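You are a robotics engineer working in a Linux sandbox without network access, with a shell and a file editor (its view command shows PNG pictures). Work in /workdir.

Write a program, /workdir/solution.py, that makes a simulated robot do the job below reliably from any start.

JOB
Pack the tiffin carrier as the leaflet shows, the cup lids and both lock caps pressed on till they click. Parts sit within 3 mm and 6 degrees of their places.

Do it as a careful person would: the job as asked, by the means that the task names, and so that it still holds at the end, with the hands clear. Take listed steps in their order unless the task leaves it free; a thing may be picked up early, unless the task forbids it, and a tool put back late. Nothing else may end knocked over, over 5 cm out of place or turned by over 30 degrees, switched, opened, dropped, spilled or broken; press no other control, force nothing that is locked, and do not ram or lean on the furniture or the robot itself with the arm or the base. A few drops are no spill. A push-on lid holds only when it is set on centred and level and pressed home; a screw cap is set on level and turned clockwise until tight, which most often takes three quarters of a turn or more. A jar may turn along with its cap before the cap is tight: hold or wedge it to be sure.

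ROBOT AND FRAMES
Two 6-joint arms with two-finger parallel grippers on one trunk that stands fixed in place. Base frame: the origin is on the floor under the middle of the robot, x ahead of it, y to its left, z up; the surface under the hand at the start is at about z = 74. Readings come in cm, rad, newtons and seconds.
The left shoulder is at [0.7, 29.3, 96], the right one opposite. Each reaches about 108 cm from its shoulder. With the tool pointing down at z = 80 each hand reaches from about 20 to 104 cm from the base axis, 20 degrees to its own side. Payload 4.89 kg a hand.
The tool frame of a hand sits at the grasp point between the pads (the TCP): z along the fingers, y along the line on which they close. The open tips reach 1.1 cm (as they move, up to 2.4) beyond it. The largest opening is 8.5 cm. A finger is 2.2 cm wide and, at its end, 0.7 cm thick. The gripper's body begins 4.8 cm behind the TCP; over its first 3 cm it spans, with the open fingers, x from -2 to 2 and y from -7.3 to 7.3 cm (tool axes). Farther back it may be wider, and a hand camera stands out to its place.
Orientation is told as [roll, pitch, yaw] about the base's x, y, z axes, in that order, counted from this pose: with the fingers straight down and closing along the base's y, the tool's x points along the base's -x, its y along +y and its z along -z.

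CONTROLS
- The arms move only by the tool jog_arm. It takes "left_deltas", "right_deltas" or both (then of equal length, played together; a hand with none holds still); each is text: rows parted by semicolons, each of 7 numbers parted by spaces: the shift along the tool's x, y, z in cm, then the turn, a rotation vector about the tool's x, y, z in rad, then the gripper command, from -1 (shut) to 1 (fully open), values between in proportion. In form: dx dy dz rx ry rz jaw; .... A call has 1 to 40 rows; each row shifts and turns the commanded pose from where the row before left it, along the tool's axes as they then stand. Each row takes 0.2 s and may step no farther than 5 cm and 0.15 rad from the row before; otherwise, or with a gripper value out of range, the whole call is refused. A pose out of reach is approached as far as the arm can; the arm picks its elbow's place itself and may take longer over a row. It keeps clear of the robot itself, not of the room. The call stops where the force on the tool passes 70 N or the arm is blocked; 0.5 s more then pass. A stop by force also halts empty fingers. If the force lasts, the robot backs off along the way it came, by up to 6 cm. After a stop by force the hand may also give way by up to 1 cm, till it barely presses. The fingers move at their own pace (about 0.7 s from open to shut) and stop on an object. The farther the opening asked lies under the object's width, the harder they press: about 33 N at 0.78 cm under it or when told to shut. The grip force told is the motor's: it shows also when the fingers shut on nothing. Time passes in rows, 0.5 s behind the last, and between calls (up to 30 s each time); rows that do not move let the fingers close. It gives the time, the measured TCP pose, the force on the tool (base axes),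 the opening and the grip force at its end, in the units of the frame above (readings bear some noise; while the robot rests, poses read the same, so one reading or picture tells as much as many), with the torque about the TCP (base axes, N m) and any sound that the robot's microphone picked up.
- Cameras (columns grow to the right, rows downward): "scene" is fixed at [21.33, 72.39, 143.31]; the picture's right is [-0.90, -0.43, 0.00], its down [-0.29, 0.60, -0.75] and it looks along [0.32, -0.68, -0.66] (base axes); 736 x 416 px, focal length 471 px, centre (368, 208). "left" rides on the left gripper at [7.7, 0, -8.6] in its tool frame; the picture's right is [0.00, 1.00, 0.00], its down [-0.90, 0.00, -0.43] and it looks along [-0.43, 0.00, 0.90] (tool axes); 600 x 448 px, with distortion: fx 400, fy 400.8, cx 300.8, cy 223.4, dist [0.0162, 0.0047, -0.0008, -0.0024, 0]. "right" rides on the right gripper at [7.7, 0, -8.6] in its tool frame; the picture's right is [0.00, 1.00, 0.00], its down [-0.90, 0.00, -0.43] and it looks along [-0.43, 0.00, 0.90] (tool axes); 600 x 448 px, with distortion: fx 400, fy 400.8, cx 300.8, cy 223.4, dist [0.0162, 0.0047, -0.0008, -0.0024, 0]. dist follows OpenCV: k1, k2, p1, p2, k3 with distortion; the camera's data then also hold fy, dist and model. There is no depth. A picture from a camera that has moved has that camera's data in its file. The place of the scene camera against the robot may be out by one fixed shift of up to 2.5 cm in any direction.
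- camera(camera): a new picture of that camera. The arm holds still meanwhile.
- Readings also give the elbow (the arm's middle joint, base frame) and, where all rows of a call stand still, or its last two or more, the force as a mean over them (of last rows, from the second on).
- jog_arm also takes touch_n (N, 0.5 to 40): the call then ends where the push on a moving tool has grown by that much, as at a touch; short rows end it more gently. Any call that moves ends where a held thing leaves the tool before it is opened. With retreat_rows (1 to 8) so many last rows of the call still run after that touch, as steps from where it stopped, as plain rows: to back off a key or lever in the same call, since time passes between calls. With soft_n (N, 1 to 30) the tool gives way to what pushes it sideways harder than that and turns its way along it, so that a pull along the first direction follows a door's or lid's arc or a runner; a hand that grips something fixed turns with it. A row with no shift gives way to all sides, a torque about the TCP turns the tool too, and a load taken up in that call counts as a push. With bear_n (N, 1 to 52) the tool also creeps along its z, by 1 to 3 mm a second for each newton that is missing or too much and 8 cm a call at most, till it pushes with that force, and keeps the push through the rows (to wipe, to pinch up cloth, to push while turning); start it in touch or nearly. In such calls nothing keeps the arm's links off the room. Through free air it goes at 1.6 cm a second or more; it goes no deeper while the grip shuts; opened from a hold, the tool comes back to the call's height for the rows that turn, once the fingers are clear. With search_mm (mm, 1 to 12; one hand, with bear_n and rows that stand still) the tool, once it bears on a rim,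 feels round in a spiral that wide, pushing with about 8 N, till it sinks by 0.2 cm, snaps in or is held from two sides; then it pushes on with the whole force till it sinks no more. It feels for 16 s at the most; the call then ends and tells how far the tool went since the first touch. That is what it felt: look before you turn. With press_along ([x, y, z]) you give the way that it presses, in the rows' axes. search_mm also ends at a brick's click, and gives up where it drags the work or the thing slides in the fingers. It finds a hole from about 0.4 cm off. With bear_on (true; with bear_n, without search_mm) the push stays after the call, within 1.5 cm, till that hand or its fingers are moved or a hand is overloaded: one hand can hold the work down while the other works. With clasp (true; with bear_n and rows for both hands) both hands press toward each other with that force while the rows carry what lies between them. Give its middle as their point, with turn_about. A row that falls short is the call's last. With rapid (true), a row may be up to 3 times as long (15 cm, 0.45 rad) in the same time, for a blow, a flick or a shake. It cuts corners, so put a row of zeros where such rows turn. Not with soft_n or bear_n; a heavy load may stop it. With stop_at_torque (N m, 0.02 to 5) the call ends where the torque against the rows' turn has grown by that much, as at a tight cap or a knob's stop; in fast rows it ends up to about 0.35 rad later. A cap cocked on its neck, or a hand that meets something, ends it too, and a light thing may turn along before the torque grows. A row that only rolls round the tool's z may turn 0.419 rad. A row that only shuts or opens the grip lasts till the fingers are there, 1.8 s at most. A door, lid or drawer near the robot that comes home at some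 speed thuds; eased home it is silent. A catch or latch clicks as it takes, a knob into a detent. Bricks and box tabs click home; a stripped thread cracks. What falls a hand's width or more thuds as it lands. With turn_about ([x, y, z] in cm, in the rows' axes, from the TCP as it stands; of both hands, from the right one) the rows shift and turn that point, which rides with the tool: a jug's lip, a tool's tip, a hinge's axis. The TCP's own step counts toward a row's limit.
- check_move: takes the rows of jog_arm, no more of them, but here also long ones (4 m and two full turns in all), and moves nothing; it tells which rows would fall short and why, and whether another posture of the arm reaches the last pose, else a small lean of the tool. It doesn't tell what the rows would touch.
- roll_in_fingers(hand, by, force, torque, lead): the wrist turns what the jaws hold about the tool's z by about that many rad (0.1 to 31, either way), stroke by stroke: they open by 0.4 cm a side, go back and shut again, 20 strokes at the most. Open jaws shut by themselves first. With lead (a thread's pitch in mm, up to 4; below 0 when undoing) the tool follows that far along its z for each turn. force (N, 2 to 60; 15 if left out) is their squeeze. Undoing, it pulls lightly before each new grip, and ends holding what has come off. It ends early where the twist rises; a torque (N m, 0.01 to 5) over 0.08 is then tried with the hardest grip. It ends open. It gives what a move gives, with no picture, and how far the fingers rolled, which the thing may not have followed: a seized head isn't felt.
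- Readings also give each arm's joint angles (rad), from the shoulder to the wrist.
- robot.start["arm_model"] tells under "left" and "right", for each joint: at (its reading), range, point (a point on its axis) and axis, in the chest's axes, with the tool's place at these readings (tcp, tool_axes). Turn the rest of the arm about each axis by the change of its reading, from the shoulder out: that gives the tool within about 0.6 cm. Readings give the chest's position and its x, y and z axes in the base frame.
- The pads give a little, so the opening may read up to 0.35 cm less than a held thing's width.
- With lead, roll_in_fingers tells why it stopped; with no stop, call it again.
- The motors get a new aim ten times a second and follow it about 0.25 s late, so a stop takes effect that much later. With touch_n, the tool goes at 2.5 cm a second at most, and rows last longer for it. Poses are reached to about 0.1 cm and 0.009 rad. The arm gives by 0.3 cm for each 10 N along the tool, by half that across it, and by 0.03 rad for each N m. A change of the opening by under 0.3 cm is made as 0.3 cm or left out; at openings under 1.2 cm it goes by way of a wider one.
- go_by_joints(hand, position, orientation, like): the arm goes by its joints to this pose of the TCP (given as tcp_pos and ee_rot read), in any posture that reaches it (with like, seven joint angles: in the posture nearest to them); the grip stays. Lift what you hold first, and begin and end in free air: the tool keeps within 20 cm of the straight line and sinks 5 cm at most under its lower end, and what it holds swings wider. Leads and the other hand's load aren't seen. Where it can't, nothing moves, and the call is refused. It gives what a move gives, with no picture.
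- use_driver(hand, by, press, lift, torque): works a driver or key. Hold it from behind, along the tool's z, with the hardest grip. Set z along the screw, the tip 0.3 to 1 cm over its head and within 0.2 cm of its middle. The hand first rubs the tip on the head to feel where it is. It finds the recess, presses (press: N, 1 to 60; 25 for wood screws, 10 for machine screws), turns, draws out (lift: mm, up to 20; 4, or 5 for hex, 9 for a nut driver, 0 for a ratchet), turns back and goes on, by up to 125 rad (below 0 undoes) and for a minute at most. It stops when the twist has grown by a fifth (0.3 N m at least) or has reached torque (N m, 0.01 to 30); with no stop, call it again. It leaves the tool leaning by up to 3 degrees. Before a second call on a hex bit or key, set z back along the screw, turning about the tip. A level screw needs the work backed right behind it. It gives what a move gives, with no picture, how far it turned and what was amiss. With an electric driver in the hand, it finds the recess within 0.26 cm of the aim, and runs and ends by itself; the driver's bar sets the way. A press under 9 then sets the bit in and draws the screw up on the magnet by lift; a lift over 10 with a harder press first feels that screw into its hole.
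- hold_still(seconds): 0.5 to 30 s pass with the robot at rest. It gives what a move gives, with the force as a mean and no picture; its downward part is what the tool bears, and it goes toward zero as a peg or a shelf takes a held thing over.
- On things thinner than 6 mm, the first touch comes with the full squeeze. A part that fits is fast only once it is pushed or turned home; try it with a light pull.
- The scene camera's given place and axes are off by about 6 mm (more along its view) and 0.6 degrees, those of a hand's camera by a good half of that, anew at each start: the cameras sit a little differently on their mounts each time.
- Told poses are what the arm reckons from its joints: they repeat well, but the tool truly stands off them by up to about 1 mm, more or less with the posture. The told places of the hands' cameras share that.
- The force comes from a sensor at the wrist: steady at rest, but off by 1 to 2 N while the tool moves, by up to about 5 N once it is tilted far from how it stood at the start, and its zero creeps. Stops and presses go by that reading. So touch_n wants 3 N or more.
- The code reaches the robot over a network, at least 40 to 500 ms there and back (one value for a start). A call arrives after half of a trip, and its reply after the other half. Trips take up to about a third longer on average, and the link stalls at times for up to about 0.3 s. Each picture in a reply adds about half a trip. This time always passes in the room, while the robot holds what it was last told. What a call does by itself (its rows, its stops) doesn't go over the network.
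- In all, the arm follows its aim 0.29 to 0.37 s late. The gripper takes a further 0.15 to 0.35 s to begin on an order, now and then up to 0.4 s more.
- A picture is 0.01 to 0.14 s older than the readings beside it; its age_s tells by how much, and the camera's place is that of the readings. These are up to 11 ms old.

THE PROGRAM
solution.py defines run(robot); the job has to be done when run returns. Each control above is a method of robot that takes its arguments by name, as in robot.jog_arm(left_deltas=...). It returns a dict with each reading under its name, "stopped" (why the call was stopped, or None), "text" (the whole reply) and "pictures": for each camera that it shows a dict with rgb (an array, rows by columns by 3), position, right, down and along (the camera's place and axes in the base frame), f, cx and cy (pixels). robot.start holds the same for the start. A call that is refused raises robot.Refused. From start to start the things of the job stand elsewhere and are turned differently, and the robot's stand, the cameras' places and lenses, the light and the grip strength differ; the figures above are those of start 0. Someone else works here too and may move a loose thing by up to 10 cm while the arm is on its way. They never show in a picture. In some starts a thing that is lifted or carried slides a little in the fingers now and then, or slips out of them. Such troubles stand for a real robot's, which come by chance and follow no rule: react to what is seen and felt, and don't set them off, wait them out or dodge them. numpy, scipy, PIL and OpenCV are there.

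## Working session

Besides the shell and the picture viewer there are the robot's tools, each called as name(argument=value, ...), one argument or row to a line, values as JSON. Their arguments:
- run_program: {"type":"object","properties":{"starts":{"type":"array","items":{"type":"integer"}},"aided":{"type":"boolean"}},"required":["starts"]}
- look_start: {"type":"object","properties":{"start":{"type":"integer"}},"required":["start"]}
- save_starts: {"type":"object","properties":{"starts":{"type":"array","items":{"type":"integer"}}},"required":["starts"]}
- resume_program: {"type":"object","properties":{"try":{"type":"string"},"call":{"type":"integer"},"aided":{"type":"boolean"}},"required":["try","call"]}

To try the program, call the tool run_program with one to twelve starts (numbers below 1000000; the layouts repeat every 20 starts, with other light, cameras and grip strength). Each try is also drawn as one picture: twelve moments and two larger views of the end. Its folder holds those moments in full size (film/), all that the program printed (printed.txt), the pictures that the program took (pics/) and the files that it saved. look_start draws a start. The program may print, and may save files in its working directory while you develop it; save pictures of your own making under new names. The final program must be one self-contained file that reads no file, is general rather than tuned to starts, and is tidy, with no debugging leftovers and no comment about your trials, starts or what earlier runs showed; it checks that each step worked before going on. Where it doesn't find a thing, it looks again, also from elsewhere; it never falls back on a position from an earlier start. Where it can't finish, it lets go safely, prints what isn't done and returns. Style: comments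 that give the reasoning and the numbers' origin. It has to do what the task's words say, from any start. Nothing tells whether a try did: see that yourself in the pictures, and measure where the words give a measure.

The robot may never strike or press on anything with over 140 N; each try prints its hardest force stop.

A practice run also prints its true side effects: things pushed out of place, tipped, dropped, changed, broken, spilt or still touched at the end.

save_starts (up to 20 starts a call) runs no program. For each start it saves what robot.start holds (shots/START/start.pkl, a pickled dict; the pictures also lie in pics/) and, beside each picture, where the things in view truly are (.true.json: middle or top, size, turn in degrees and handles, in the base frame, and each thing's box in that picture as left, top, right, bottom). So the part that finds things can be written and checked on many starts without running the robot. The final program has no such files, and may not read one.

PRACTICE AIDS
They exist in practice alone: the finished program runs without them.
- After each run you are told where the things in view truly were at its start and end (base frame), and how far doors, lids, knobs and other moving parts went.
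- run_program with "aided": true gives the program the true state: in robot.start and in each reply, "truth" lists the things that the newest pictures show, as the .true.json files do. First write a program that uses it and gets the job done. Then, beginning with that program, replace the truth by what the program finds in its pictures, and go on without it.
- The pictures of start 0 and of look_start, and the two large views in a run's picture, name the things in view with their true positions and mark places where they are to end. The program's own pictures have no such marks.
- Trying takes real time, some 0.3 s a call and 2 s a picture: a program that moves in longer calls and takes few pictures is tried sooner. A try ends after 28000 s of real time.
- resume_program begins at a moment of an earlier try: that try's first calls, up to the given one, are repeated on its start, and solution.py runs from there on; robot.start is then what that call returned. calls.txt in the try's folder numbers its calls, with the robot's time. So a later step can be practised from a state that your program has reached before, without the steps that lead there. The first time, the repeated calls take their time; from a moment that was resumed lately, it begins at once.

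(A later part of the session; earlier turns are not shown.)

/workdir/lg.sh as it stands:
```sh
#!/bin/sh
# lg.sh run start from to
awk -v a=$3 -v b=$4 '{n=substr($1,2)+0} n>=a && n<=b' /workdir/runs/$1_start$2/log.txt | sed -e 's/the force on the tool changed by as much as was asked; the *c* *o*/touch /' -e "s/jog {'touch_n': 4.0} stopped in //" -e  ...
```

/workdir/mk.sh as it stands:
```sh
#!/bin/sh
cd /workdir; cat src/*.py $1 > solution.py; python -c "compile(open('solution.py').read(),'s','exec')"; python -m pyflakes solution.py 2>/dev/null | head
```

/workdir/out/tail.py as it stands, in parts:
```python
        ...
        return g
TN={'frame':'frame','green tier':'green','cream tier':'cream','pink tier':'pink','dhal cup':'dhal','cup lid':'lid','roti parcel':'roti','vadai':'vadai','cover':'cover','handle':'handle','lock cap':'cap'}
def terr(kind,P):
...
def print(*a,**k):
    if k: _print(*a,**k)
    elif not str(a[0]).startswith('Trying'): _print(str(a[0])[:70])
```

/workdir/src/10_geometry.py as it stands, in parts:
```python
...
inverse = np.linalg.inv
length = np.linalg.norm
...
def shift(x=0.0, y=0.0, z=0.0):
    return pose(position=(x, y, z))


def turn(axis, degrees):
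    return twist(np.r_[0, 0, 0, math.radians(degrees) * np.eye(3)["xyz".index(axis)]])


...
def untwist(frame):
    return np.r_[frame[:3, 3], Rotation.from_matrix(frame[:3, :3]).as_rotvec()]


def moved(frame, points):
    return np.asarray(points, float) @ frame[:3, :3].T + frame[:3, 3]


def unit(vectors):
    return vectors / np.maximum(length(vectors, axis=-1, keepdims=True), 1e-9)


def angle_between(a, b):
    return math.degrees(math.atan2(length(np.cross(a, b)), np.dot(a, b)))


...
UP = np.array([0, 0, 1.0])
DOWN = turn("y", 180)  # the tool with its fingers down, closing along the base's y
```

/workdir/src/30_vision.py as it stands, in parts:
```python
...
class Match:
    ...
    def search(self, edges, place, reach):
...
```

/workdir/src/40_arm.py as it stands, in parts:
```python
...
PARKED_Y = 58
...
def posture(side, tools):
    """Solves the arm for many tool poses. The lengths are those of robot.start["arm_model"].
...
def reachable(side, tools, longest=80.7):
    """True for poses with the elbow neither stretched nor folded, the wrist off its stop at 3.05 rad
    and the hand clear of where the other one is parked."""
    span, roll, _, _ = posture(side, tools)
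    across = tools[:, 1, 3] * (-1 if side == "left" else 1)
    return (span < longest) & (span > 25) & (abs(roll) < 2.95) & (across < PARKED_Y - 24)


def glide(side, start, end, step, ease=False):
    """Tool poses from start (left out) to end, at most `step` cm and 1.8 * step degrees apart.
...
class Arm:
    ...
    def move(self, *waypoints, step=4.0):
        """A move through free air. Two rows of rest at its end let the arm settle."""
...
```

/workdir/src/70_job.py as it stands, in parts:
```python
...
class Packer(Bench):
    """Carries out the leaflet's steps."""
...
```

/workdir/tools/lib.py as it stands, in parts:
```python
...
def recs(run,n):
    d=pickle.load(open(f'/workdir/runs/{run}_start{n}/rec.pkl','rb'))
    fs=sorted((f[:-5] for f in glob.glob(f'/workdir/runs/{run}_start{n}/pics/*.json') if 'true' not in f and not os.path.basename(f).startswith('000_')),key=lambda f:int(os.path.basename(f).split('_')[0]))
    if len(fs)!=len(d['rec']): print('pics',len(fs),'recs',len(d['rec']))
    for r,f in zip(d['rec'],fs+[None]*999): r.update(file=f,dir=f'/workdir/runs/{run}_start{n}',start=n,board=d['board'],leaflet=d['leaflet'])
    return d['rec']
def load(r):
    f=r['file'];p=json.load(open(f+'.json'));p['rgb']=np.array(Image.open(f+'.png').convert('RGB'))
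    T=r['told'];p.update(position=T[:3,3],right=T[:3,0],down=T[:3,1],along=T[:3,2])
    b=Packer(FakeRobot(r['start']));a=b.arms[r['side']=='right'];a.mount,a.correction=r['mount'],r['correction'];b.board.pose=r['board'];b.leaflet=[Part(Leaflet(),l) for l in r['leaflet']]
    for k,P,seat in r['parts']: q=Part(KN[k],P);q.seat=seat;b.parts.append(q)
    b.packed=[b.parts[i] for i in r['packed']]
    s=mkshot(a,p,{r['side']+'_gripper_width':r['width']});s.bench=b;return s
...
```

```bash
cd /workdir; f(){ ./lg.sh 045 $1 $2 $3 170 | grep -vE "ATTEMPT|carrier sc|find_carrier|! (attempt|carry)|left [0-9]|search" | sed -e 's/dhal cup //' -e 's/ [0-9]*s\]/]/' -e 's/the commanded pose is now.* tcp/tcp/'; }; grep -n "DROP" runs/045_start3{05,21,27}/log.txt | cut -c1-110; echo == 321; f 321 1 9999 | tail -42 | cut -c1-150 | uniq -f1 | head -40
```

```text
runs/045_start305/log.txt:20:[99 278s] === DROP dhal cup over cream tier [-4.18 -3.89  8.03]
runs/045_start321/log.txt:20:[99 292s] === DROP dhal cup over green tier [0.68 4.64 7.9 ]
runs/045_start321/log.txt:85:[252 824s] === DROP dhal cup over green tier [-2.45 -5.21  8.73]
runs/045_start321/log.txt:136:[381 1257s] === DROP cup lid over cream tier [-3.8  -2.41  9.84]
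runs/045_start327/log.txt:18:[96 281s] === DROP dhal cup over green tier [2.84 3.99 9.88]
runs/045_start327/log.txt:149:[469 1676s] === DROP dhal cup over green tier [2.29 4.65 8.69]
== 321
[430] sits True [0.07 0. -0.02]
[430] press
[434] row 11 (left: touch tcp [72.84, -4.49, 82.88] F [-0.4, -0.1, 1.7] w 2.04
[435] jog {'bear_n': 14} None snap tcp [72.84, -4.48, 82.75] F [-1.4, -0.3, 13.5] w 2.04
[443] measure cup lid [75.39 15.22 76.39] sc 0.83 tilt 180 err[-0.11 0.02 0.09] tilt 180/180
[443] plan_relay
[443] carry left cost 6.0 g1.5 pick 3.9/7.20 put 0.6/7.20 lean 18,72 to [52.21 11.25 77.92]
[450] picked w 5.76 gf 19.0
[450] put_down
[451] ! put_down the left arm was stopped: it fell short
[451] unload
[451] put_down
[454] hold [-0. 0. -0.02][0. -0. 0.] sc 0.87 was err[-0.21 0.08 0.15] tilt 180/179 now err[-0.21 0.08 0.17] tilt 180/179
[456] row 20 (left: touch tcp [74.73, 15.09, 78.01] F [-1.1, -0.4, 1.2] w 5.76
[464] measure cup lid [75.41 15.17 76.31] sc 0.83 tilt 180 err[0.01 0.07 0.01] tilt 180/180
[464] plan_relay
[464] carry left cost 7.8 g1.5 pick 4.2/7.20 put 0.6/7.20 lean 18,72 to [52.21 11.25 77.92]
[471] picked w 5.76 gf 17.1
[471] put_down
[472] ! put_down the left arm was stopped: it fell short
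[472] unload
[472] put_down
[475] hold [0.01 0.01 -0.02][-0. -0. -0.] sc 0.83 was err[-0.02 0.04 0.05] tilt 180/180 now err[-0.03 0.04 0.07] tilt 180/180
[477] row 21 (left: touch tcp [74.85, 15.16, 77.9] F [-0.9, -0.5, 1.3] w 5.76
[485] measure cup lid [75.37 15.17 76.25] sc 0.83 tilt 180 err[-0.03 0.07 -0.05] tilt 180/180
[485] plan_relay
[485] carry left cost 8.6 g2.0 pick 6.0/6.30 put 0.6/7.20 lean 24,66 to [52.21 11.25 77.92]
[492] picked w 5.8 gf 16.9
[492] put_down
[494] ! put_down the left arm was stopped: it fell short
[494] unload
[494] put_down
[495] ! put_down the left arm was stopped: it fell short
[495] put_down
[496] ! put_down the left arm was stopped: it fell short
[496] put_down
[497] ! put_down the left arm was stopped: it fell short
[497] put_down
[498] ! put_down the left arm was stopped: it fell short
[499] row 15 (left: touch tcp [54.77, 20.76, 81.82] F [-2.2, 0.3, -0.3] w 5.8
```

```bash
cd /workdir; export OMP_NUM_THREADS=1; ./lg.sh 045 321 499 9999 170 | head -14; cat > tools/z10.py <<'EOF'
exec(open('/workdir/tools/lib.py').read())
R=recs('045',321)
ims=[]
for r in R:
    if r['n']>=486:
        s=load(r);T=s.tool;sp,ro,be,li=posture('left',T[None])
        print(r['n'],r['side'],r['where'][-2:],T[:3,3],'z',T[:3,2],'span %.1f roll %.2f'%(sp[0],ro[0]))
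EOF
python tools/z10.py | head; ls runs/045_start321/film | tr '\n' ' '; sed -n 492,500p runs/045_start321/calls.txt
```

```text
[499 1682s] row 15 (left: touch tcp [54.77, 20.76, 81.82] F [-2.2, 0.3, -0.3] w 5.8
[499 1682s] left 4.01
[502 1687s] ! unload the left arm was stopped: it fell short
[502 1687s] ! carry the left arm was stopped: it fell short
[502 1687s] ! attempt the left arm was stopped: it fell short
[502 1687s] ATTEMPT cup lid [0. 3.29 3.8]
[502 1687s] find_carrier
[503 1690s] ! find_carrier the left arm was stopped: it fell short
[503 1690s] ! attempt the left arm was stopped: it fell short
[503 1690s] ATTEMPT cup lid [0. 3.29 3.8]
[503 1690s] find_carrier
[504 1694s] ! find_carrier the left arm was stopped: it fell short
[504 1694s] ! attempt the left arm was stopped: it fell short
[504 1694s] ATTEMPT cup lid [0. 3.29 3.8]
488 left ['pick', 'take_hold'] [74.57 15.23 82.83] z [ 0.4  -0.02 -0.91] span 54.1 roll -0.16
00_0s.png 01_44s.png 02_106s.png 03_180s.png 04_263s.png 05_375s.png 06_562s.png 07_799s.png 08_1133s.png 09_1330s.png 10_1559s.png 11_1735s.png 492 1659.0 s jog_arm
493 1668.3 s jog_arm
494 1670.5 s jog_arm
495 1672.4 s jog_arm
496 1674.6 s jog_arm
497 1676.7 s jog_arm
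498 1678.7 s jog_arm
499 1682.5 s jog_arm
500 1684.5 s jog_arm
```

View /workdir/runs/045_start321/film.png

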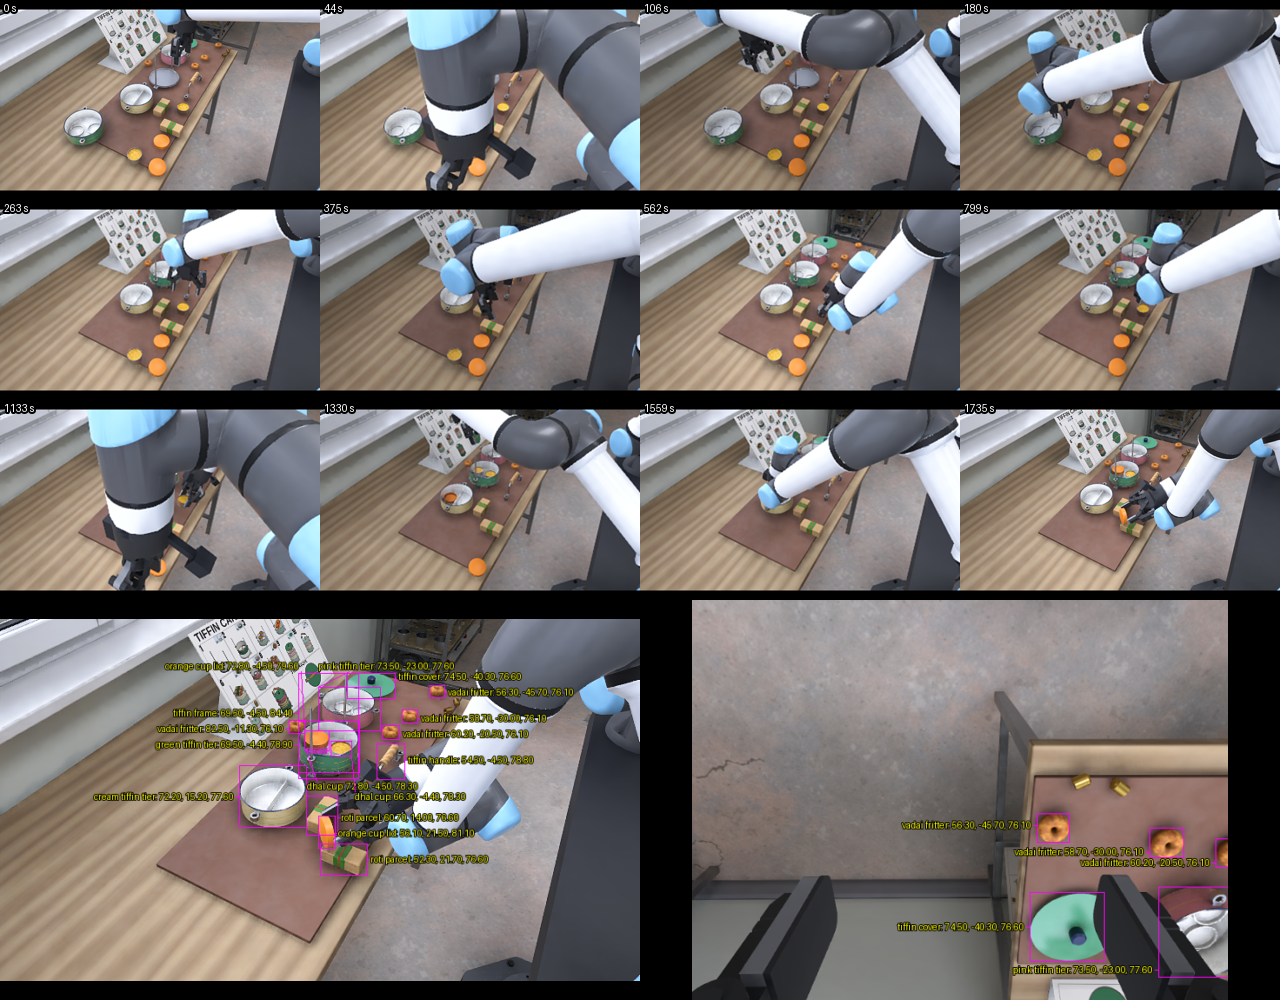

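```bash
cd /workdir; cat > dev/probe_reach.py <<'EOF'

import pickle
def run(robot):
    rng=np.random.default_rng(1);out=[]
    b=Packer(robot)
    for arm in b.arms: arm.move(shift(40,PARKED_Y*(1 if arm.side=='left' else -1),110)@DOWN)
    for arm,sign in zip(b.arms,(1,-1)):
        arm.move(shift(60,sign*20,100)@DOWN);n=0
        while n<260:
            lean=rng.uniform(25,75);way=rng.uniform(0,360)
            tool=shift(rng.uniform(44,80),sign*rng.uniform(-32,50),rng.uniform(78,98))@turn('z',way)@turn('y',lean)@turn('z',rng.choice([0,180,90,-90],p=[.4,.4,.1,.1]))@DOWN
            tools=glide(arm.side,arm.aim,tool,4.5)
            if len(tools)>40 or not reachable(arm.side,tools).all(): continue
            rows=[' '.join(f'{v:.5f}' for v in np.r_[untwist(inverse(a)@c),1]) for a,c in zip([arm.aim]+list(tools),tools)]
            try: r=robot.check_move(**{arm.side+'_deltas':'; '.join(rows)})
            except robot.Refused as e: r=dict(text='REFUSED '+str(e))
            out.append((arm.side,tools,{k:v for k,v in r.items() if k!='pictures'}));n+=1
        arm.move(shift(40,PARKED_Y*sign,110)@DOWN)
    pickle.dump(out,open('probe.pkl','wb'))
EOF
./mk.sh dev/probe_reach.py
```

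```text
(no output)
```

run_program(
  starts=[321],
  aided=true,
)

```text
start 321: the program ran to its end; ended at 226 s after 526 calls; force stops 0; side effects: none; picture: runs/046_start321/film.png
truly, at the start (base frame, cm): tiffin frame middle [69.5, -4.5, 84.4], turned -90.0 degrees; green tiffin tier middle [80.8, 37.7, 77.6], turned -51.0 degrees; cream tiffin tier middle [72.2, 15.2, 77.6], turned 96.0 degrees; pink tiffin tier middle [73.5, -23.0, 77.6], turned 0.0 degrees; dhal cup middle [57.7, 38.9, 76.5], turned -170.0 degrees; dhal cup middle [52.8, 10.5, 76.5], turned 168.0 degrees; roti parcel middle [52.3, 21.7, 76.6], turned -180.0 degrees; roti parcel middle [60.7, 14.0, 76.6], turned -90.0 degrees; vadai fritter middle [56.3, -45.7, 76.1], turned -61.0 degrees; vadai fritter middle [58.7, -30.0, 76.1], turned -88.0 degrees; vadai fritter middle [60.2, -20.5, 76.1], turned -90.0 degrees; vadai fritter middle [82.5, -11.3, 76.1], turned -109.0 degrees; tiffin cover middle [74.5, -40.3, 76.6], turned -90.0 degrees; tiffin handle middle [54.5, -4.5, 78.8], turned -90.0 degrees; orange cup lid middle [49.3, 38.2, 75.4], turned -41.0 degrees; orange cup lid middle [52.9, 28.6, 75.8], turned 84.0 degrees
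truly, at the end (base frame, cm): tiffin frame middle [69.5, -4.5, 84.4], turned -90.0 degrees; green tiffin tier middle [80.8, 37.7, 77.6], turned -51.0 degrees; cream tiffin tier middle [72.2, 15.2, 77.6], turned 96.0 degrees; pink tiffin tier middle [73.5, -23.0, 77.6], turned 0.0 degrees; dhal cup middle [52.8, 10.5, 76.5], turned 168.0 degrees; roti parcel middle [52.3, 21.7, 76.6], turned -180.0 degrees; roti parcel middle [60.7, 14.0, 76.6], turned -90.0 degrees; vadai fritter middle [56.3, -45.7, 76.1], turned -61.0 degrees; vadai fritter middle [58.7, -30.0, 76.1], turned -88.0 degrees; vadai fritter middle [60.2, -20.5, 76.1], turned -90.0 degrees; tiffin cover middle [74.5, -40.3, 76.6], turned -90.0 degrees; tiffin handle middle [54.5, -4.5, 78.8], turned -90.0 degrees; orange cup lid middle [49.3, 38.2, 75.4], turned -41.0 degrees; orange cup lid middle [52.9, 28.6, 75.8], turned 84.0 degrees; brass lock cap middle [49.7, -42.7, 75.8], turned 26.0 degrees; brass lock cap middle [50.5, -37.9, 75.8], turned -36.0 degrees
```

```bash
cd /workdir; export OMP_NUM_THREADS=1; cat > tools/z11.py <<'EOF'
exec(open('/workdir/tools/lib.py').read())
import re,collections
P=pickle.load(open('runs/046_start321/probe.pkl','rb'))
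c=collections.Counter(re.sub(r'-?[\d.]+','#',p[2]['text'])[:230] for p in P)
for k,v in c.most_common(8): print(v,k)
print(P[0][2].keys())
EOF
python tools/z11.py
```

```text
502 every row is in reach
4 right hand would fall short: row # (row #: the arm would meet the robot's body; short by # cm and # rad; no clear posture reaches the last pose from here; it does with the tool turned by [#, #, #] rad about the base axes)
3 right hand would fall short: row #, # (row #: the arm would meet the robot's body; short by # cm and # rad; no clear posture reaches the last pose from here; it does with the tool turned by [#, #, #] rad about the base axes)
2 left hand would fall short: row # (row #: the arm would meet the robot's body; short by # cm and # rad; no clear posture reaches the last pose from here; it does with the tool turned by [#, #, #] rad about the base axes)
2 left hand would fall short: row #, # (row #: the arm would meet the robot's body; short by # cm and # rad; no clear posture reaches the last pose from here; it does with the tool turned by [#, #, #] rad about the base axes)
2 right hand would fall short: row #, #, # (row #: the arm would meet the robot's body; short by # cm and # rad; no clear posture reaches the last pose from here; it does with the tool turned by [#, #, #] rad about the base axes)
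1 left hand would fall short: row #, #, # (row #: the arm would meet the robot's body; short by # cm and # rad; another posture of the arm reaches the last pose)
1 left hand would fall short: row # (row #: the arm would meet the robot's body; short by # cm and # rad; another posture of the arm reaches the last pose)
dict_keys(['stopped', 'text', 'every row is in reach', 'truth'])
```

```bash
cd /workdir; export OMP_NUM_THREADS=1; cat > tools/z11.py <<'EOF'
exec(open('/workdir/tools/lib.py').read())
import re,collections
P=pickle.load(open('runs/046_start321/probe.pkl','rb'))
ok=[];bad=[]
for side,tools,r in P:
    m=re.search(r'short: row (\d+)',r['text']);k=int(m[1])-1 if m else len(tools)
    sg=1 if side=='left' else -1
    sp,ro,be,li=posture(side,tools)
    F=[np.r_[sp[i],be[i]*sg,li[i,1]*(1,sg,1),li[i,5]*(1,sg,1),li[i,6]*(1,sg,1),np.hypot(li[i,:,0],li[i,:,1]).min(),li[i,:,0].min()] for i in range(len(tools))]
    ok+=F[:k]
    if m: bad.append(F[k]);print(side[0],np.round(F[k],1),re.search(r'\(row \d+: ([^;]*)',r['text'])[1][14:])
ok=np.array(ok);print('ok min span',np.sort(ok[:,0])[:8],'min r',np.sort(ok[:,-2])[:12],'min x',np.sort(ok[:,-1])[:8])
pickle.dump((ok,np.array(bad)),open('out/okbad.pkl','wb'))
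EOF
python tools/z11.py
```

```text
l [ 70.3  -0.7  58.  -20.6  97.8  54.8  -9.   97.1  59.2  -3.9  97.1  44.9  44. ] meet the robot's body
l [ 46.3  -0.1  60.9  25.3 103.7  51.5  32.5 101.4  51.9  39.2 101.4  54.9  37.5] meet the robot's body
l [ 54.2  -0.2  65.   18.1 100.9  58.2  26.1  95.   59.4  32.7  95.   57.2  45.2] meet the robot's body
l [ 55.9  -0.7  46.9 -10.7 103.5  43.7   0.8 103.   48.1   5.9 103.   38.   34.9] meet the robot's body
l [43.7 -0.4 49.5  8.2 91.3 43.1 18.3 92.2 45.8 24.4 92.2 40.7 37.2] meet the robot's body
l [ 60.7  -0.1  74.4  20.8 101.4  65.3  28.5 101.6  66.   35.2 101.6  60.6  47.8] meet the robot's body
r [ 57.3  -0.8  43.3 -15.   94.5  41.3  -3.5  91.7  46.1   1.2  91.7  35.8  35.2] meet the robot's body
r [ 69.4  -0.7  55.9 -20.6 100.8  53.3  -9.3  97.6  57.7  -4.3  97.6  43.8  42.9] meet the robot's body
r [37.6 -0.6 37.5  4.2 99.8 33.2 15.2 97.9 37.  20.8 97.9 29.8 27.8] meet the robot's body
r [ 80.7  -0.9  48.9 -36.7 103.9  48.8 -25.6 108.4  54.2 -21.5 108.4  40.1  40. ] meet the robot's body
r [ 60.7  -0.7  49.6 -13.8  92.8  47.   -2.6  89.1  51.4   2.4  89.1  41.7  40.2] meet the robot's body
r [38.1 -0.1 52.2 23.  97.2 43.1 30.8 96.1 43.9 37.5 96.1 47.1 34.6] meet the robot's body
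r [ 69.   -0.6  65.7 -11.4  95.   60.9  -0.4  94.1  64.4   5.3  94.1  50.6  48.2] meet the robot's body
r [ 61.9  -1.   31.6 -25.5 107.3  32.2 -13.8 104.8  37.9 -10.3 104.8  28.5  25.5] meet the robot's body
r [ 50.9  -0.6  50.   -0.7 107.1  45.2  10.1 104.8  48.7  15.8 104.8  40.4  34.4] meet the robot's body
r [30.2 -0.1 44.8 25.5 97.7 35.6 33.  95.8 36.1 39.7 95.8 42.4 29.9] meet the robot's body
r [39.1 -0.7 36.2  2.1 97.7 33.  13.  93.8 37.  18.3 93.8 28.8 27.4] meet the robot's body
r [ 36.1  -0.7  31.    1.9 100.1  28.6  13.   96.2  33.   18.   96.2  24.5  22.7] meet the robot's body
ok min span [25.01 25.31 25.53 25.69 25.94 26.12 26.13 26.42] min r [20.91 21.54 21.79 23.03 23.46 23.47 23.51 23.7  23.72 23.76 23.94 24.01] min x [11.95 12.27 12.47 12.76 13.45 14.8  15.37 15.82]
```

```bash
cd /workdir; export OMP_NUM_THREADS=1; cat > tools/z12.py <<'EOF'
exec(open('/workdir/tools/lib.py').read())
import re,collections
P=pickle.load(open('runs/046_start321/probe.pkl','rb'))
ok=[];bad=[]
for side,tools,r in P:
    m=re.search(r'short: row (\d+)',r['text']);k=int(m[1])-1 if m else len(tools)
    sg=1 if side=='left' else -1
    sp,ro,be,li=posture(side,tools)
    F=[]
    for i,T in enumerate(tools[:k+1]):
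        a,b=li[i,6],li[i,-1];d=unit(b-a)
        def dist(p): t=np.clip((p-a)@d,0,30);return length(p-a-t*d)
        out=np.array([np.cos(be[i]),np.sin(be[i]),0]);across=np.cross(UP,out)
        F.append([dist(moved(T,(8.5,0,-10))),dist(moved(T,(0,0,-12))),dist(moved(T,(0,0,0))),min(dist(moved(T,(0,y,-4))) for y in(-6,6)),sg*T[:3,2]@across,T[:3,2]@out,ro[i]*sg,angle_between(T[:3,2],-UP)])
    ok+=F[:k]
    if m: bad.append(F[k]);print(side[0],np.round(F[k],2))
ok=np.array(ok)
for j in range(4): print(j,np.sort(ok[:,j])[:14])
print(np.sort(ok[:,4])[-14:])
EOF
python tools/z12.py
```

```text
l [11.36 11.16 16.2   9.82  0.93  0.03  1.65 68.37]
l [12.52 12.03 17.39 10.84  0.87  0.11  1.83 60.99]
l [13.89 11.87 17.18 10.32  0.88  0.28 -0.87 67.44]
l [11.47 10.78 15.68  9.18  0.96  0.02  1.62 72.77]
l [10.08 11.05 16.06 10.12  0.94 -0.03  1.48 69.56]
l [18.21 11.89 17.2  11.39  0.88 -0.01 -1.59 61.37]
r [17.02 12.29 17.75 11.11  0.85  0.15 -1.24 59.41]
r [15.88 11.72 16.96 10.17  0.89  0.14 -1.21 64.42]
r [12.3  11.21 16.28  9.63  0.93  0.07  1.78 68.18]
r [ 9.33 11.15 16.19 10.54  0.93 -0.17 -0.5  70.81]
r [13.97 12.5  18.03 11.24  0.83  0.2   2.01 58.98]
r [11.55 11.55 16.73 10.37  0.9   0.05  1.69 64.64]
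r [11.46 11.29 16.38  9.99  0.92  0.04  1.67 67.07]
r [12.79 12.39 17.89 11.34  0.84  0.13  1.86 58.31]
r [12.59 11.83 17.11 10.5   0.88  0.11  1.83 62.77]
r [17.17 11.99 17.34 10.87  0.87  0.09 -1.35 61.09]
r [14.09 12.07 17.45 10.59  0.86  0.2   2.04 62.53]
r [14.09 12.35 17.83 11.    0.84  0.21  2.03 60.32]
0 [4.6  4.8  4.86 5.35 5.59 5.64 5.8  6.02 6.17 6.24 6.25 6.31 6.31 6.37]
1 [10.95 11.12 11.16 11.3  11.32 11.51 11.56 11.56 11.57 11.67 11.7  11.7  11.71 11.78]
2 [16.15 16.2  16.39 16.42 16.68 16.74 16.75 16.76 16.9  16.94 16.95 16.95 17.05 17.09]
3 [10.5  10.75 10.87 10.91 11.01 11.2  11.23 11.32 11.32 11.35 11.36 11.4  11.47 11.49]
[0.88 0.89 0.89 0.89 0.89 0.89 0.9  0.9  0.9  0.9  0.92 0.92 0.93 0.93]
```

```bash
cd /workdir; export OMP_NUM_THREADS=1; cat > tools/z13.py <<'EOF'
exec(open('/workdir/tools/lib.py').read())
def feats(side,tools):
    sg=1 if side=='left' else -1;sp,ro,be,li=posture(side,tools)
    across=np.c_[-np.sin(be),np.cos(be),0*be];cam=(tools@shift(8.5,0,-10))[:,:3,3]
    return np.c_[sg*(tools[:,:3,2]*across).sum(1),length(li[:,6:]-cam[:,None],axis=2).min(1)]
F=[];W=[]
for f in glob.glob('/workdir/runs/0[34]*_start*/rec.pkl'):
    if '/044' in f or '/045' in f: continue
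    for r in pickle.load(open(f,'rb'))['rec']:
        F.append(feats(r['side'],(r['told']@inverse(r['mount']))[None])[0]);W.append((f[14:26],r['where'][-1],r['load']))
F=np.array(F);print(len(F))
for i in np.argsort(-F[:,0])[:10]: print(F[i],W[i])
print([(t,(F[:,0]>t).sum()) for t in(.7,.75,.78,.8)],[(t,(F[:,1]<t).sum()) for t in(6,7,8,9,10)])
for i in np.argsort(F[:,1])[:6]: print(F[i],W[i])
EOF
python tools/z13.py; f(){ ./lg.sh 045 $1 $2 $3 170 | grep -vE "ATTEMPT|carrier sc|find_carrier|! (attempt|carry)|left [0-9]|search|row [0-9]|put_down|picked|hold " | sed -e 's/dhal cup //' -e 's/ [0-9]*s\]/]/' -e 's/the commanded pose is now.* tcp/tcp/'; }; echo == 305; f 305 99 9999 | cut -c1-110 | head -14; echo == 327; f 327 469 9999 | cut -c1-110 | head -34
```

```text
16214
[0.87 9.35] ('035_start239', 'check_hold', 'lock cap')
[0.86 9.36] ('042_start299', 'check_hold', 'lock cap')
[0.84 5.77] ('033_start219', 'pick', None)
[ 0.84 18.59] ('042_start266', 'check_hold', 'lock cap')
[0.84 9.64] ('041_start267', 'check_hold', 'lock cap')
[ 0.84 18.34] ('042_start299', 'check_hold', 'lock cap')
[ 0.83 17.76] ('042_start295', 'check_hold', 'lock cap')
[ 0.83 17.89] ('030_start18/', 'check_hold', 'lock cap')
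[ 0.81 17.19] ('042_start298', 'check_hold', 'lock cap')
[ 0.81 18.82] ('041_start270', 'check_hold', 'lock cap')
[(0.7, np.int64(48)), (0.75, np.int64(14)), (0.78, np.int64(12)), (0.8, np.int64(10))] [(6, np.int64(1)), (7, np.int64(1)), (8, np.int64(1)), (9, np.int64(5)), (10, np.int64(15))]
[0.84 5.77] ('033_start219', 'pick', None)
[0.68 8.6 ] ('043_start301', 'take_hold', None)
[0.69 8.89] ('035_start231', 'pick', None)
[0.59 8.93] ('042_start298', 'take_hold', None)
[0.68 8.97] ('042_start291', 'take_hold', None)
[0.58 9.05] ('041_start264', 'check_hold', 'lock cap')
== 305
[99] === DROP over cream tier [-4.18 -3.89 8.03]
[107] measure None
[111] measure None
[127] measure [70.57 25.46 77.8] sc 0.60 tilt 85 err[-0.03 0.06 0.] tilt 85/86
[127] looked into tiers [array([48.2 , 43.55, 76.27]), array([70.57, 25.46, 77.84])]
[131] measure [48.1 43.5 76.23] sc 0.89 tilt 25 err[-0.1 -0. -0.07] tilt 25/25
[131] plan_relay
[131] carry left cost 1.9 g1.5 pick 0.3/6.40 put 0.0/6.40 lean 7,18 to [52.35 22.15 75.]
[154] measure [52.25 22.16 76.56] sc 0.94 tilt 0 err[-0.15 -0.04 0.06] tilt 0/0
[154] carry right cost 1.9 g0.0 pick 0.0/6.40 put 1.9/5.70 lean 0,0 to [73.23 3.68 76.82]
[173] measure [73.25 3.64 78.19] sc 0.84 tilt 0 err[-0.15 -0.06 -0.11] tilt 0/0
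[173] sits True [0.09 -0.03 0.03]
[179] measure [70.58 25.44 77.84] sc 0.61 tilt 85 err[-0.02 0.04 0.04] tilt 85/86
[179] plan_relay
== 327
[469] === DROP over green tier [2.29 4.65 8.69]
[477] measure None
[481] measure None
[490] measure None
[494] measure None
[504] measure [73.2 -4.27 79.16] sc 0.72 tilt 173 err[0. -0.07 0.16] tilt 173/180
[504] looked into tiers [array([73.2 , -4.27, 79.16])]
[509] measure [73.1 -4.3 78.99] sc 0.62 tilt 180 err[-0.1 -0.1 -0.01] tilt 180/180
[509] sits False [-0.32 -1.3 0.61]
[509] plan_relay
[509] carry left cost 0.7 g0.5 pick 0.1/6.18 put 0.0/6.18 lean 6,6 to [64.25 -18.17 78.]
[530] measure [64.28 -18.27 76.69] sc 0.81 tilt 180 err[-0.02 -0.07 0.19] tilt 180/180
[530] plan_relay
[530] carry right cost 5.7 g4.0 pick 0.2/6.40 put 1.5/6.40 lean 45,50 to [61.91 23.82 77.25]
[546] measure [64.83 -6.74 77.46] sc 0.88 tilt 88 err[-0.07 -0.04 0.06] tilt 88/86
[550] measure [64.86 -6.71 77.46] sc 0.90 tilt 88 err[-0.04 -0.01 0.06] tilt 88/86
[550] plan_relay
[550] carry right cost 7.7 g6.0 pick 1.1/4.40 put 0.6/4.40 lean 2,16 to [60.71 7.27 77.25]
[571] measure [62.04 8.91 77.36] sc 0.85 tilt 87 err[-0.06 0.01 -0.04] tilt 87/86
[571] plan_relay
[571] carry left cost 7.4 g4.0 pick 2.2/6.40 put 1.2/6.40 lean 42,45 to [64.25 -18.17 75.]
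[587] real 2607
```

```bash
cd /workdir && wc -l src/* && cat src/40_arm.py && cat tools/z12.py tools/z13.py
```

```text
    10 src/00_head.py
    92 src/10_geometry.py
   510 src/20_parts.py
   320 src/30_vision.py
   207 src/40_arm.py
   157 src/50_room.py
   438 src/60_bench.py
   549 src/70_job.py
  2283 total

# ---------------------------------------------------------------------------- the arms

FULL_OPENING = 8.53
PARKED_Y = 58
SHOULDERS = {"left": np.array([6.0, 42.0, 96.0]), "right": np.array([6.0, -42.0, 96.0])}  # about which the arms swing
FELL_SHORT = "it fell short"


def posture(side, tools):
    """Solves the arm for many tool poses. The lengths are those of robot.start["arm_model"].

    Gives the span that upper arm and forearm have to bridge (they add up to 81.7), the last
    joint's angle and the arm's bearing (both rad), and points along wrist and forearm.
    """
    shoulder, sign = SHOULDERS[side], 1 if side == "left" else -1
    tool_x, tool_z = tools[:, :3, 0], tools[:, :3, 2]
    wrist = tools[:, :3, 3] - 24.2 * tool_z
    east, north = (wrist - shoulder)[:, :2].T
    bearing = np.arctan2(north, east) + sign * np.arcsin(np.minimum(13.4 / np.hypot(east, north), 1))
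    out = np.c_[np.cos(bearing), np.sin(bearing), 0 * bearing]
    across = np.cross(UP, out)
    link = unit(np.cross(tool_z, across))
    bend = wrist - 10 * link
    forearm_end = bend + 13.4 * sign * across
    span = length(forearm_end - shoulder, axis=1)
    rise = np.arcsin((forearm_end - shoulder)[:, 2] / span) + np.arccos(
        np.clip((42.5 ** 2 + span ** 2 - 39.2 ** 2) / (2 * 42.5 * span), -1, 1))
    elbow = shoulder + 42.5 * (out * np.cos(rise)[:, None] + np.outer(np.sin(rise), UP))
    roll = np.arctan2((np.cross(tool_x, link) * tool_z).sum(1), -(tool_x * link).sum(1))
    links = [wrist + 5 * tool_z, wrist, wrist - 2 * tool_z, bend - 2 * link, bend + 3 * link,
             (bend + forearm_end) / 2] + [forearm_end + f * (elbow - forearm_end) for f in np.arange(0, 0.7, 0.15)]
    return span, roll, bearing, np.stack(links, 1)


def reachable(side, tools, longest=80.7):
    """True for poses with the elbow neither stretched nor folded, the wrist off its stop at 3.05 rad
    and the hand clear of where the other one is parked."""
    span, roll, _, _ = posture(side, tools)
    across = tools[:, 1, 3] * (-1 if side == "left" else 1)
    return (span < longest) & (span > 25) & (abs(roll) < 2.95) & (across < PARKED_Y - 24)


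def glide(side, start, end, step, ease=False):
    """Tool poses from start (left out) to end, at most `step` cm and 1.8 * step degrees apart.

    The turn is split into a spin about the vertical and a lean, so a level load stays level, and
    the spin goes round the way that keeps the wrist off its stop.
    """
    change = end[:3, :3] @ start[:3, :3].T
    quaternion = Rotation.from_matrix(change).as_quat()
    spin = 2 * math.atan2(quaternion[2], quaternion[3])
    lean = Rotation.from_matrix(turn("z", -math.degrees(spin))[:3, :3] @ change).as_rotvec()
    _, roll, bearing, _ = posture(side, np.array([start, end]))
    spin += 2 * math.pi * round((np.diff(bearing - roll)[0] - spin) / (2 * math.pi))
    travel = end[:3, 3] - start[:3, 3]
    count = max(1, math.ceil(max(length(travel), math.degrees(math.hypot(spin, length(lean))) / 1.8) / step))
    weights = np.r_[0.25, 0.6, np.ones(count - 1), 0.6, 0.25] if ease and count > 1 else np.ones(count)
    share = np.cumsum(weights)[:, None] / weights.sum()
    tools = np.tile(np.eye(4), (len(share), 1, 1))
    tools[:, :3, :3] = (Rotation.from_rotvec(share * (0, 0, spin))
                        * Rotation.from_rotvec(share * lean)).as_matrix() @ start[:3, :3]
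    tools[:, :3, 3] = start[:3, 3] + share * travel
    return tools


def told_camera(picture):
    left, _, right = np.linalg.svd(np.c_[picture["right"], picture["down"], picture["along"]])
    return pose(left @ right, picture["position"])


class Arm:
    """One arm with its gripper and camera.

    The tool's pose is taken from the camera's told pose whenever there is a picture, so that
    what the camera measures and where the tool is sent share one frame.
    """

    def __init__(self, robot, side):
        self.robot, self.side = robot, side
        self.reply = robot.start
        self.offset = np.zeros(3)       # tool by the camera minus tool by the readings
        self.aim = self.felt_pose()
        self.mount = inverse(self.aim) @ told_camera(robot.start["pictures"][side])
        self.correction = np.eye(4)     # the true camera in the told camera's frame
        self.tint = np.zeros(2)         # what light and camera add to the two ratios of colours
        self.opening = FULL_OPENING     # as last asked
        self.load = None                # the part in the fingers
        self.hold = None                # its pose in the tool frame
        self.width = None               # its width between the pads
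        self.clicked = False            # set whenever a snap is heard

    def reading(self, name):
        return self.reply[f"{self.side}_{name}"]

    def felt_pose(self):
        attitude = Rotation.from_euler("xyz", self.reading("ee_rot")).as_matrix() @ DOWN[:3, :3]
        return pose(attitude, np.add(self.reading("tcp_pos"), self.offset))

    def follow(self, tools, **options):
        """Sends the tool through these poses, a row each. Gives the reason of a stop, or None."""
        for first in range(0, len(tools), 38):
            batch, rows = list(tools[first:first + 38]), []
            if first + 38 < len(tools):
                batch += [batch[-1]] * 2  # the arm catches up, or its lag would pass for falling short
            for tool in batch:
                row = np.r_[untwist(inverse(self.aim) @ tool), 2 * self.opening / FULL_OPENING - 1]
                rows.append(" ".join(f"{value:.5f}" for value in row))
                self.aim = tool
            try:
                self.reply = self.robot.jog_arm(**{f"{self.side}_deltas": "; ".join(rows)}, **options)
            except self.robot.Refused as refusal:
                self.shoot()  # tells where the tool has stayed
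                raise Setback(f"a move was refused: {refusal}") from refusal
            self.clicked |= any(sound in str(self.reply.get("heard")) for sound in ("snap", "click"))
            stopped = self.reply["stopped"]
            if stopped:
                self.aim = self.felt_pose()
                if "left the tool" not in stopped:
                    return stopped
                if self.load:
                    raise Slipped(f"the {self.load.kind.name} slipped out of the fingers")
                # Only a pressed part was left, so the move goes on from the row at which it stopped.
                row = first + np.argmin([gap_between(tool, self.aim) for tool in tools[first:first + 38]])
                return self.follow(self.path_to(tools[row], 1.0) + list(tools[row + 1:]), **options)
            # The arm goes as far as it can without a word. The next rows count from where the tool really is.
            if "bear_n" not in options and length(self.felt_pose()[:3, 3] - self.aim[:3, 3]) > 0.6:
                self.aim = self.felt_pose()
                return FELL_SHORT
        return None

    def path_to(self, tool, step):
        return list(glide(self.side, self.aim, tool, step))

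    def feel_to(self, tool, force=4.0):
        """Moves till the tool is there or something pushes back. Gives the way that is left.

        Rows of 1.2 mm at the end keep the overshoot of a stop, which takes 0.3 s, under 2 mm or 6 N.
        """
        way = tool[:3, 3] - self.aim[:3, 3]
        near = shift(*(-unit(way) * min(1.4, length(way)))) @ tool
        tools = self.path_to(near, 0.5) + list(glide(self.side, near, tool, 0.12))
        stopped = self.follow(tools + [tool], touch_n=force)
        if stopped == FELL_SHORT:
            raise Setback(f"the {self.side} arm was stopped: {stopped}")
        return np.dot(tool[:3, 3] - self.aim[:3, 3], unit(way)) if stopped else 0.0

    def bear(self, tools, force, way):
        """Pushes along a way with this force while the tool goes through these poses."""
        self.follow(tools, bear_n=force, press_along=list(np.dot(way, self.aim[:3, :3])))

    def ease_off(self, by):
        """Takes a push back, by as much as the arm has given, and learns where the tool has got to."""
        free = shift(z=by) @ self.aim
        self.follow(self.path_to(free, 0.7) + [free] * 2)
        self.aim = self.felt_pose()

    def move(self, *waypoints, step=4.0):
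        """A move through free air. Two rows of rest at its end let the arm settle."""
        corners = [self.aim, *waypoints]
        tools = [tool for start, end in zip(corners, waypoints)
                 for tool in glide(self.side, start, end, step, ease=True)]
        stopped = self.follow(tools + [corners[-1]] * 2)
        if stopped:
            raise Setback(f"the {self.side} arm was stopped: {stopped}")

    def grip(self, opening):
        """Asks for an opening. Two more rows cover the 0.4 s by which the gripper may start late."""
        self.opening = min(opening, FULL_OPENING)
        self.follow([self.aim] * 3)

    def holds(self, kind):
        """Whether the fingers press on something of the right width. Empty, they read 0.2 N at most."""
        forces = [self.reading("gripper_force")]
        for _ in range(3 * kind.soft):  # single readings scatter by 0.35 N
            self.reply = self.robot.hold_still(seconds=0.5)
            forces.append(self.reading("gripper_force"))
        return (np.mean(forces) > (0.45 if kind.soft else 6)
                and abs(self.reading("gripper_width") - self.width) < min(0.55, 0.7 * self.width))

    def close_on(self, kind, width):
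        """Takes hold of a part. False where the fingers don't find it.

        Asked for over a millimetre less than they meet, the jaws drive with 20 N, which would dent
        soft food. So that is approached by 0.6 mm at a time and held with about 1 N. The jaws make
        no change under 3 mm, hence each try starts from a wider opening.
        """
        self.width = width
        for opening in np.arange(width + 0.12, width - 0.5, -0.06) if kind.soft else [max(0, width - kind.squeeze)]:
            if kind.soft:
                self.grip(opening + 0.4)
            self.grip(opening)
            if self.holds(kind):
                return True
        return False

    def shoot(self):
        picture = self.robot.camera(camera=self.side)["pictures"][self.side]
        self.aim = told_camera(picture) @ inverse(self.mount)
        self.offset = self.aim[:3, 3] - self.reading("tcp_pos")
        return Shot(picture, self)

    def viewpoint(self, target, distance, yaw, pitch):
        """The tool pose that shows the target just above the picture's middle, clear of the fingers."""
        attitude = turn("z", yaw) @ turn("y", pitch) @ DOWN
        seen_at = moved(attitude @ self.mount, distance * unit(np.array([0, -0.08, 1])))
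        return shift(*(np.asarray(target) - seen_at)) @ attitude
exec(open('/workdir/tools/lib.py').read())
import re,collections
P=pickle.load(open('runs/046_start321/probe.pkl','rb'))
ok=[];bad=[]
for side,tools,r in P:
    m=re.search(r'short: row (\d+)',r['text']);k=int(m[1])-1 if m else len(tools)
    sg=1 if side=='left' else -1
    sp,ro,be,li=posture(side,tools)
    F=[]
    for i,T in enumerate(tools[:k+1]):
        a,b=li[i,6],li[i,-1];d=unit(b-a)
        def dist(p): t=np.clip((p-a)@d,0,30);return length(p-a-t*d)
        out=np.array([np.cos(be[i]),np.sin(be[i]),0]);across=np.cross(UP,out)
        F.append([dist(moved(T,(8.5,0,-10))),dist(moved(T,(0,0,-12))),dist(moved(T,(0,0,0))),min(dist(moved(T,(0,y,-4))) for y in(-6,6)),sg*T[:3,2]@across,T[:3,2]@out,ro[i]*sg,angle_between(T[:3,2],-UP)])
    ok+=F[:k]
    if m: bad.append(F[k]);print(side[0],np.round(F[k],2))
ok=np.array(ok)
for j in range(4): print(j,np.sort(ok[:,j])[:14])
print(np.sort(ok[:,4])[-14:])
exec(open('/workdir/tools/lib.py').read())
def feats(side,tools):
    sg=1 if side=='left' else -1;sp,ro,be,li=posture(side,tools)
    across=np.c_[-np.sin(be),np.cos(be),0*be];cam=(tools@shift(8.5,0,-10))[:,:3,3]
    return np.c_[sg*(tools[:,:3,2]*across).sum(1),length(li[:,6:]-cam[:,None],axis=2).min(1)]
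F=[];W=[]
for f in glob.glob('/workdir/runs/0[34]*_start*/rec.pkl'):
    if '/044' in f or '/045' in f: continue
    for r in pickle.load(open(f,'rb'))['rec']:
        F.append(feats(r['side'],(r['told']@inverse(r['mount']))[None])[0]);W.append((f[14:26],r['where'][-1],r['load']))
F=np.array(F);print(len(F))
for i in np.argsort(-F[:,0])[:10]: print(F[i],W[i])
print([(t,(F[:,0]>t).sum()) for t in(.7,.75,.78,.8)],[(t,(F[:,1]<t).sum()) for t in(6,7,8,9,10)])
for i in np.argsort(F[:,1])[:6]: print(F[i],W[i])
```

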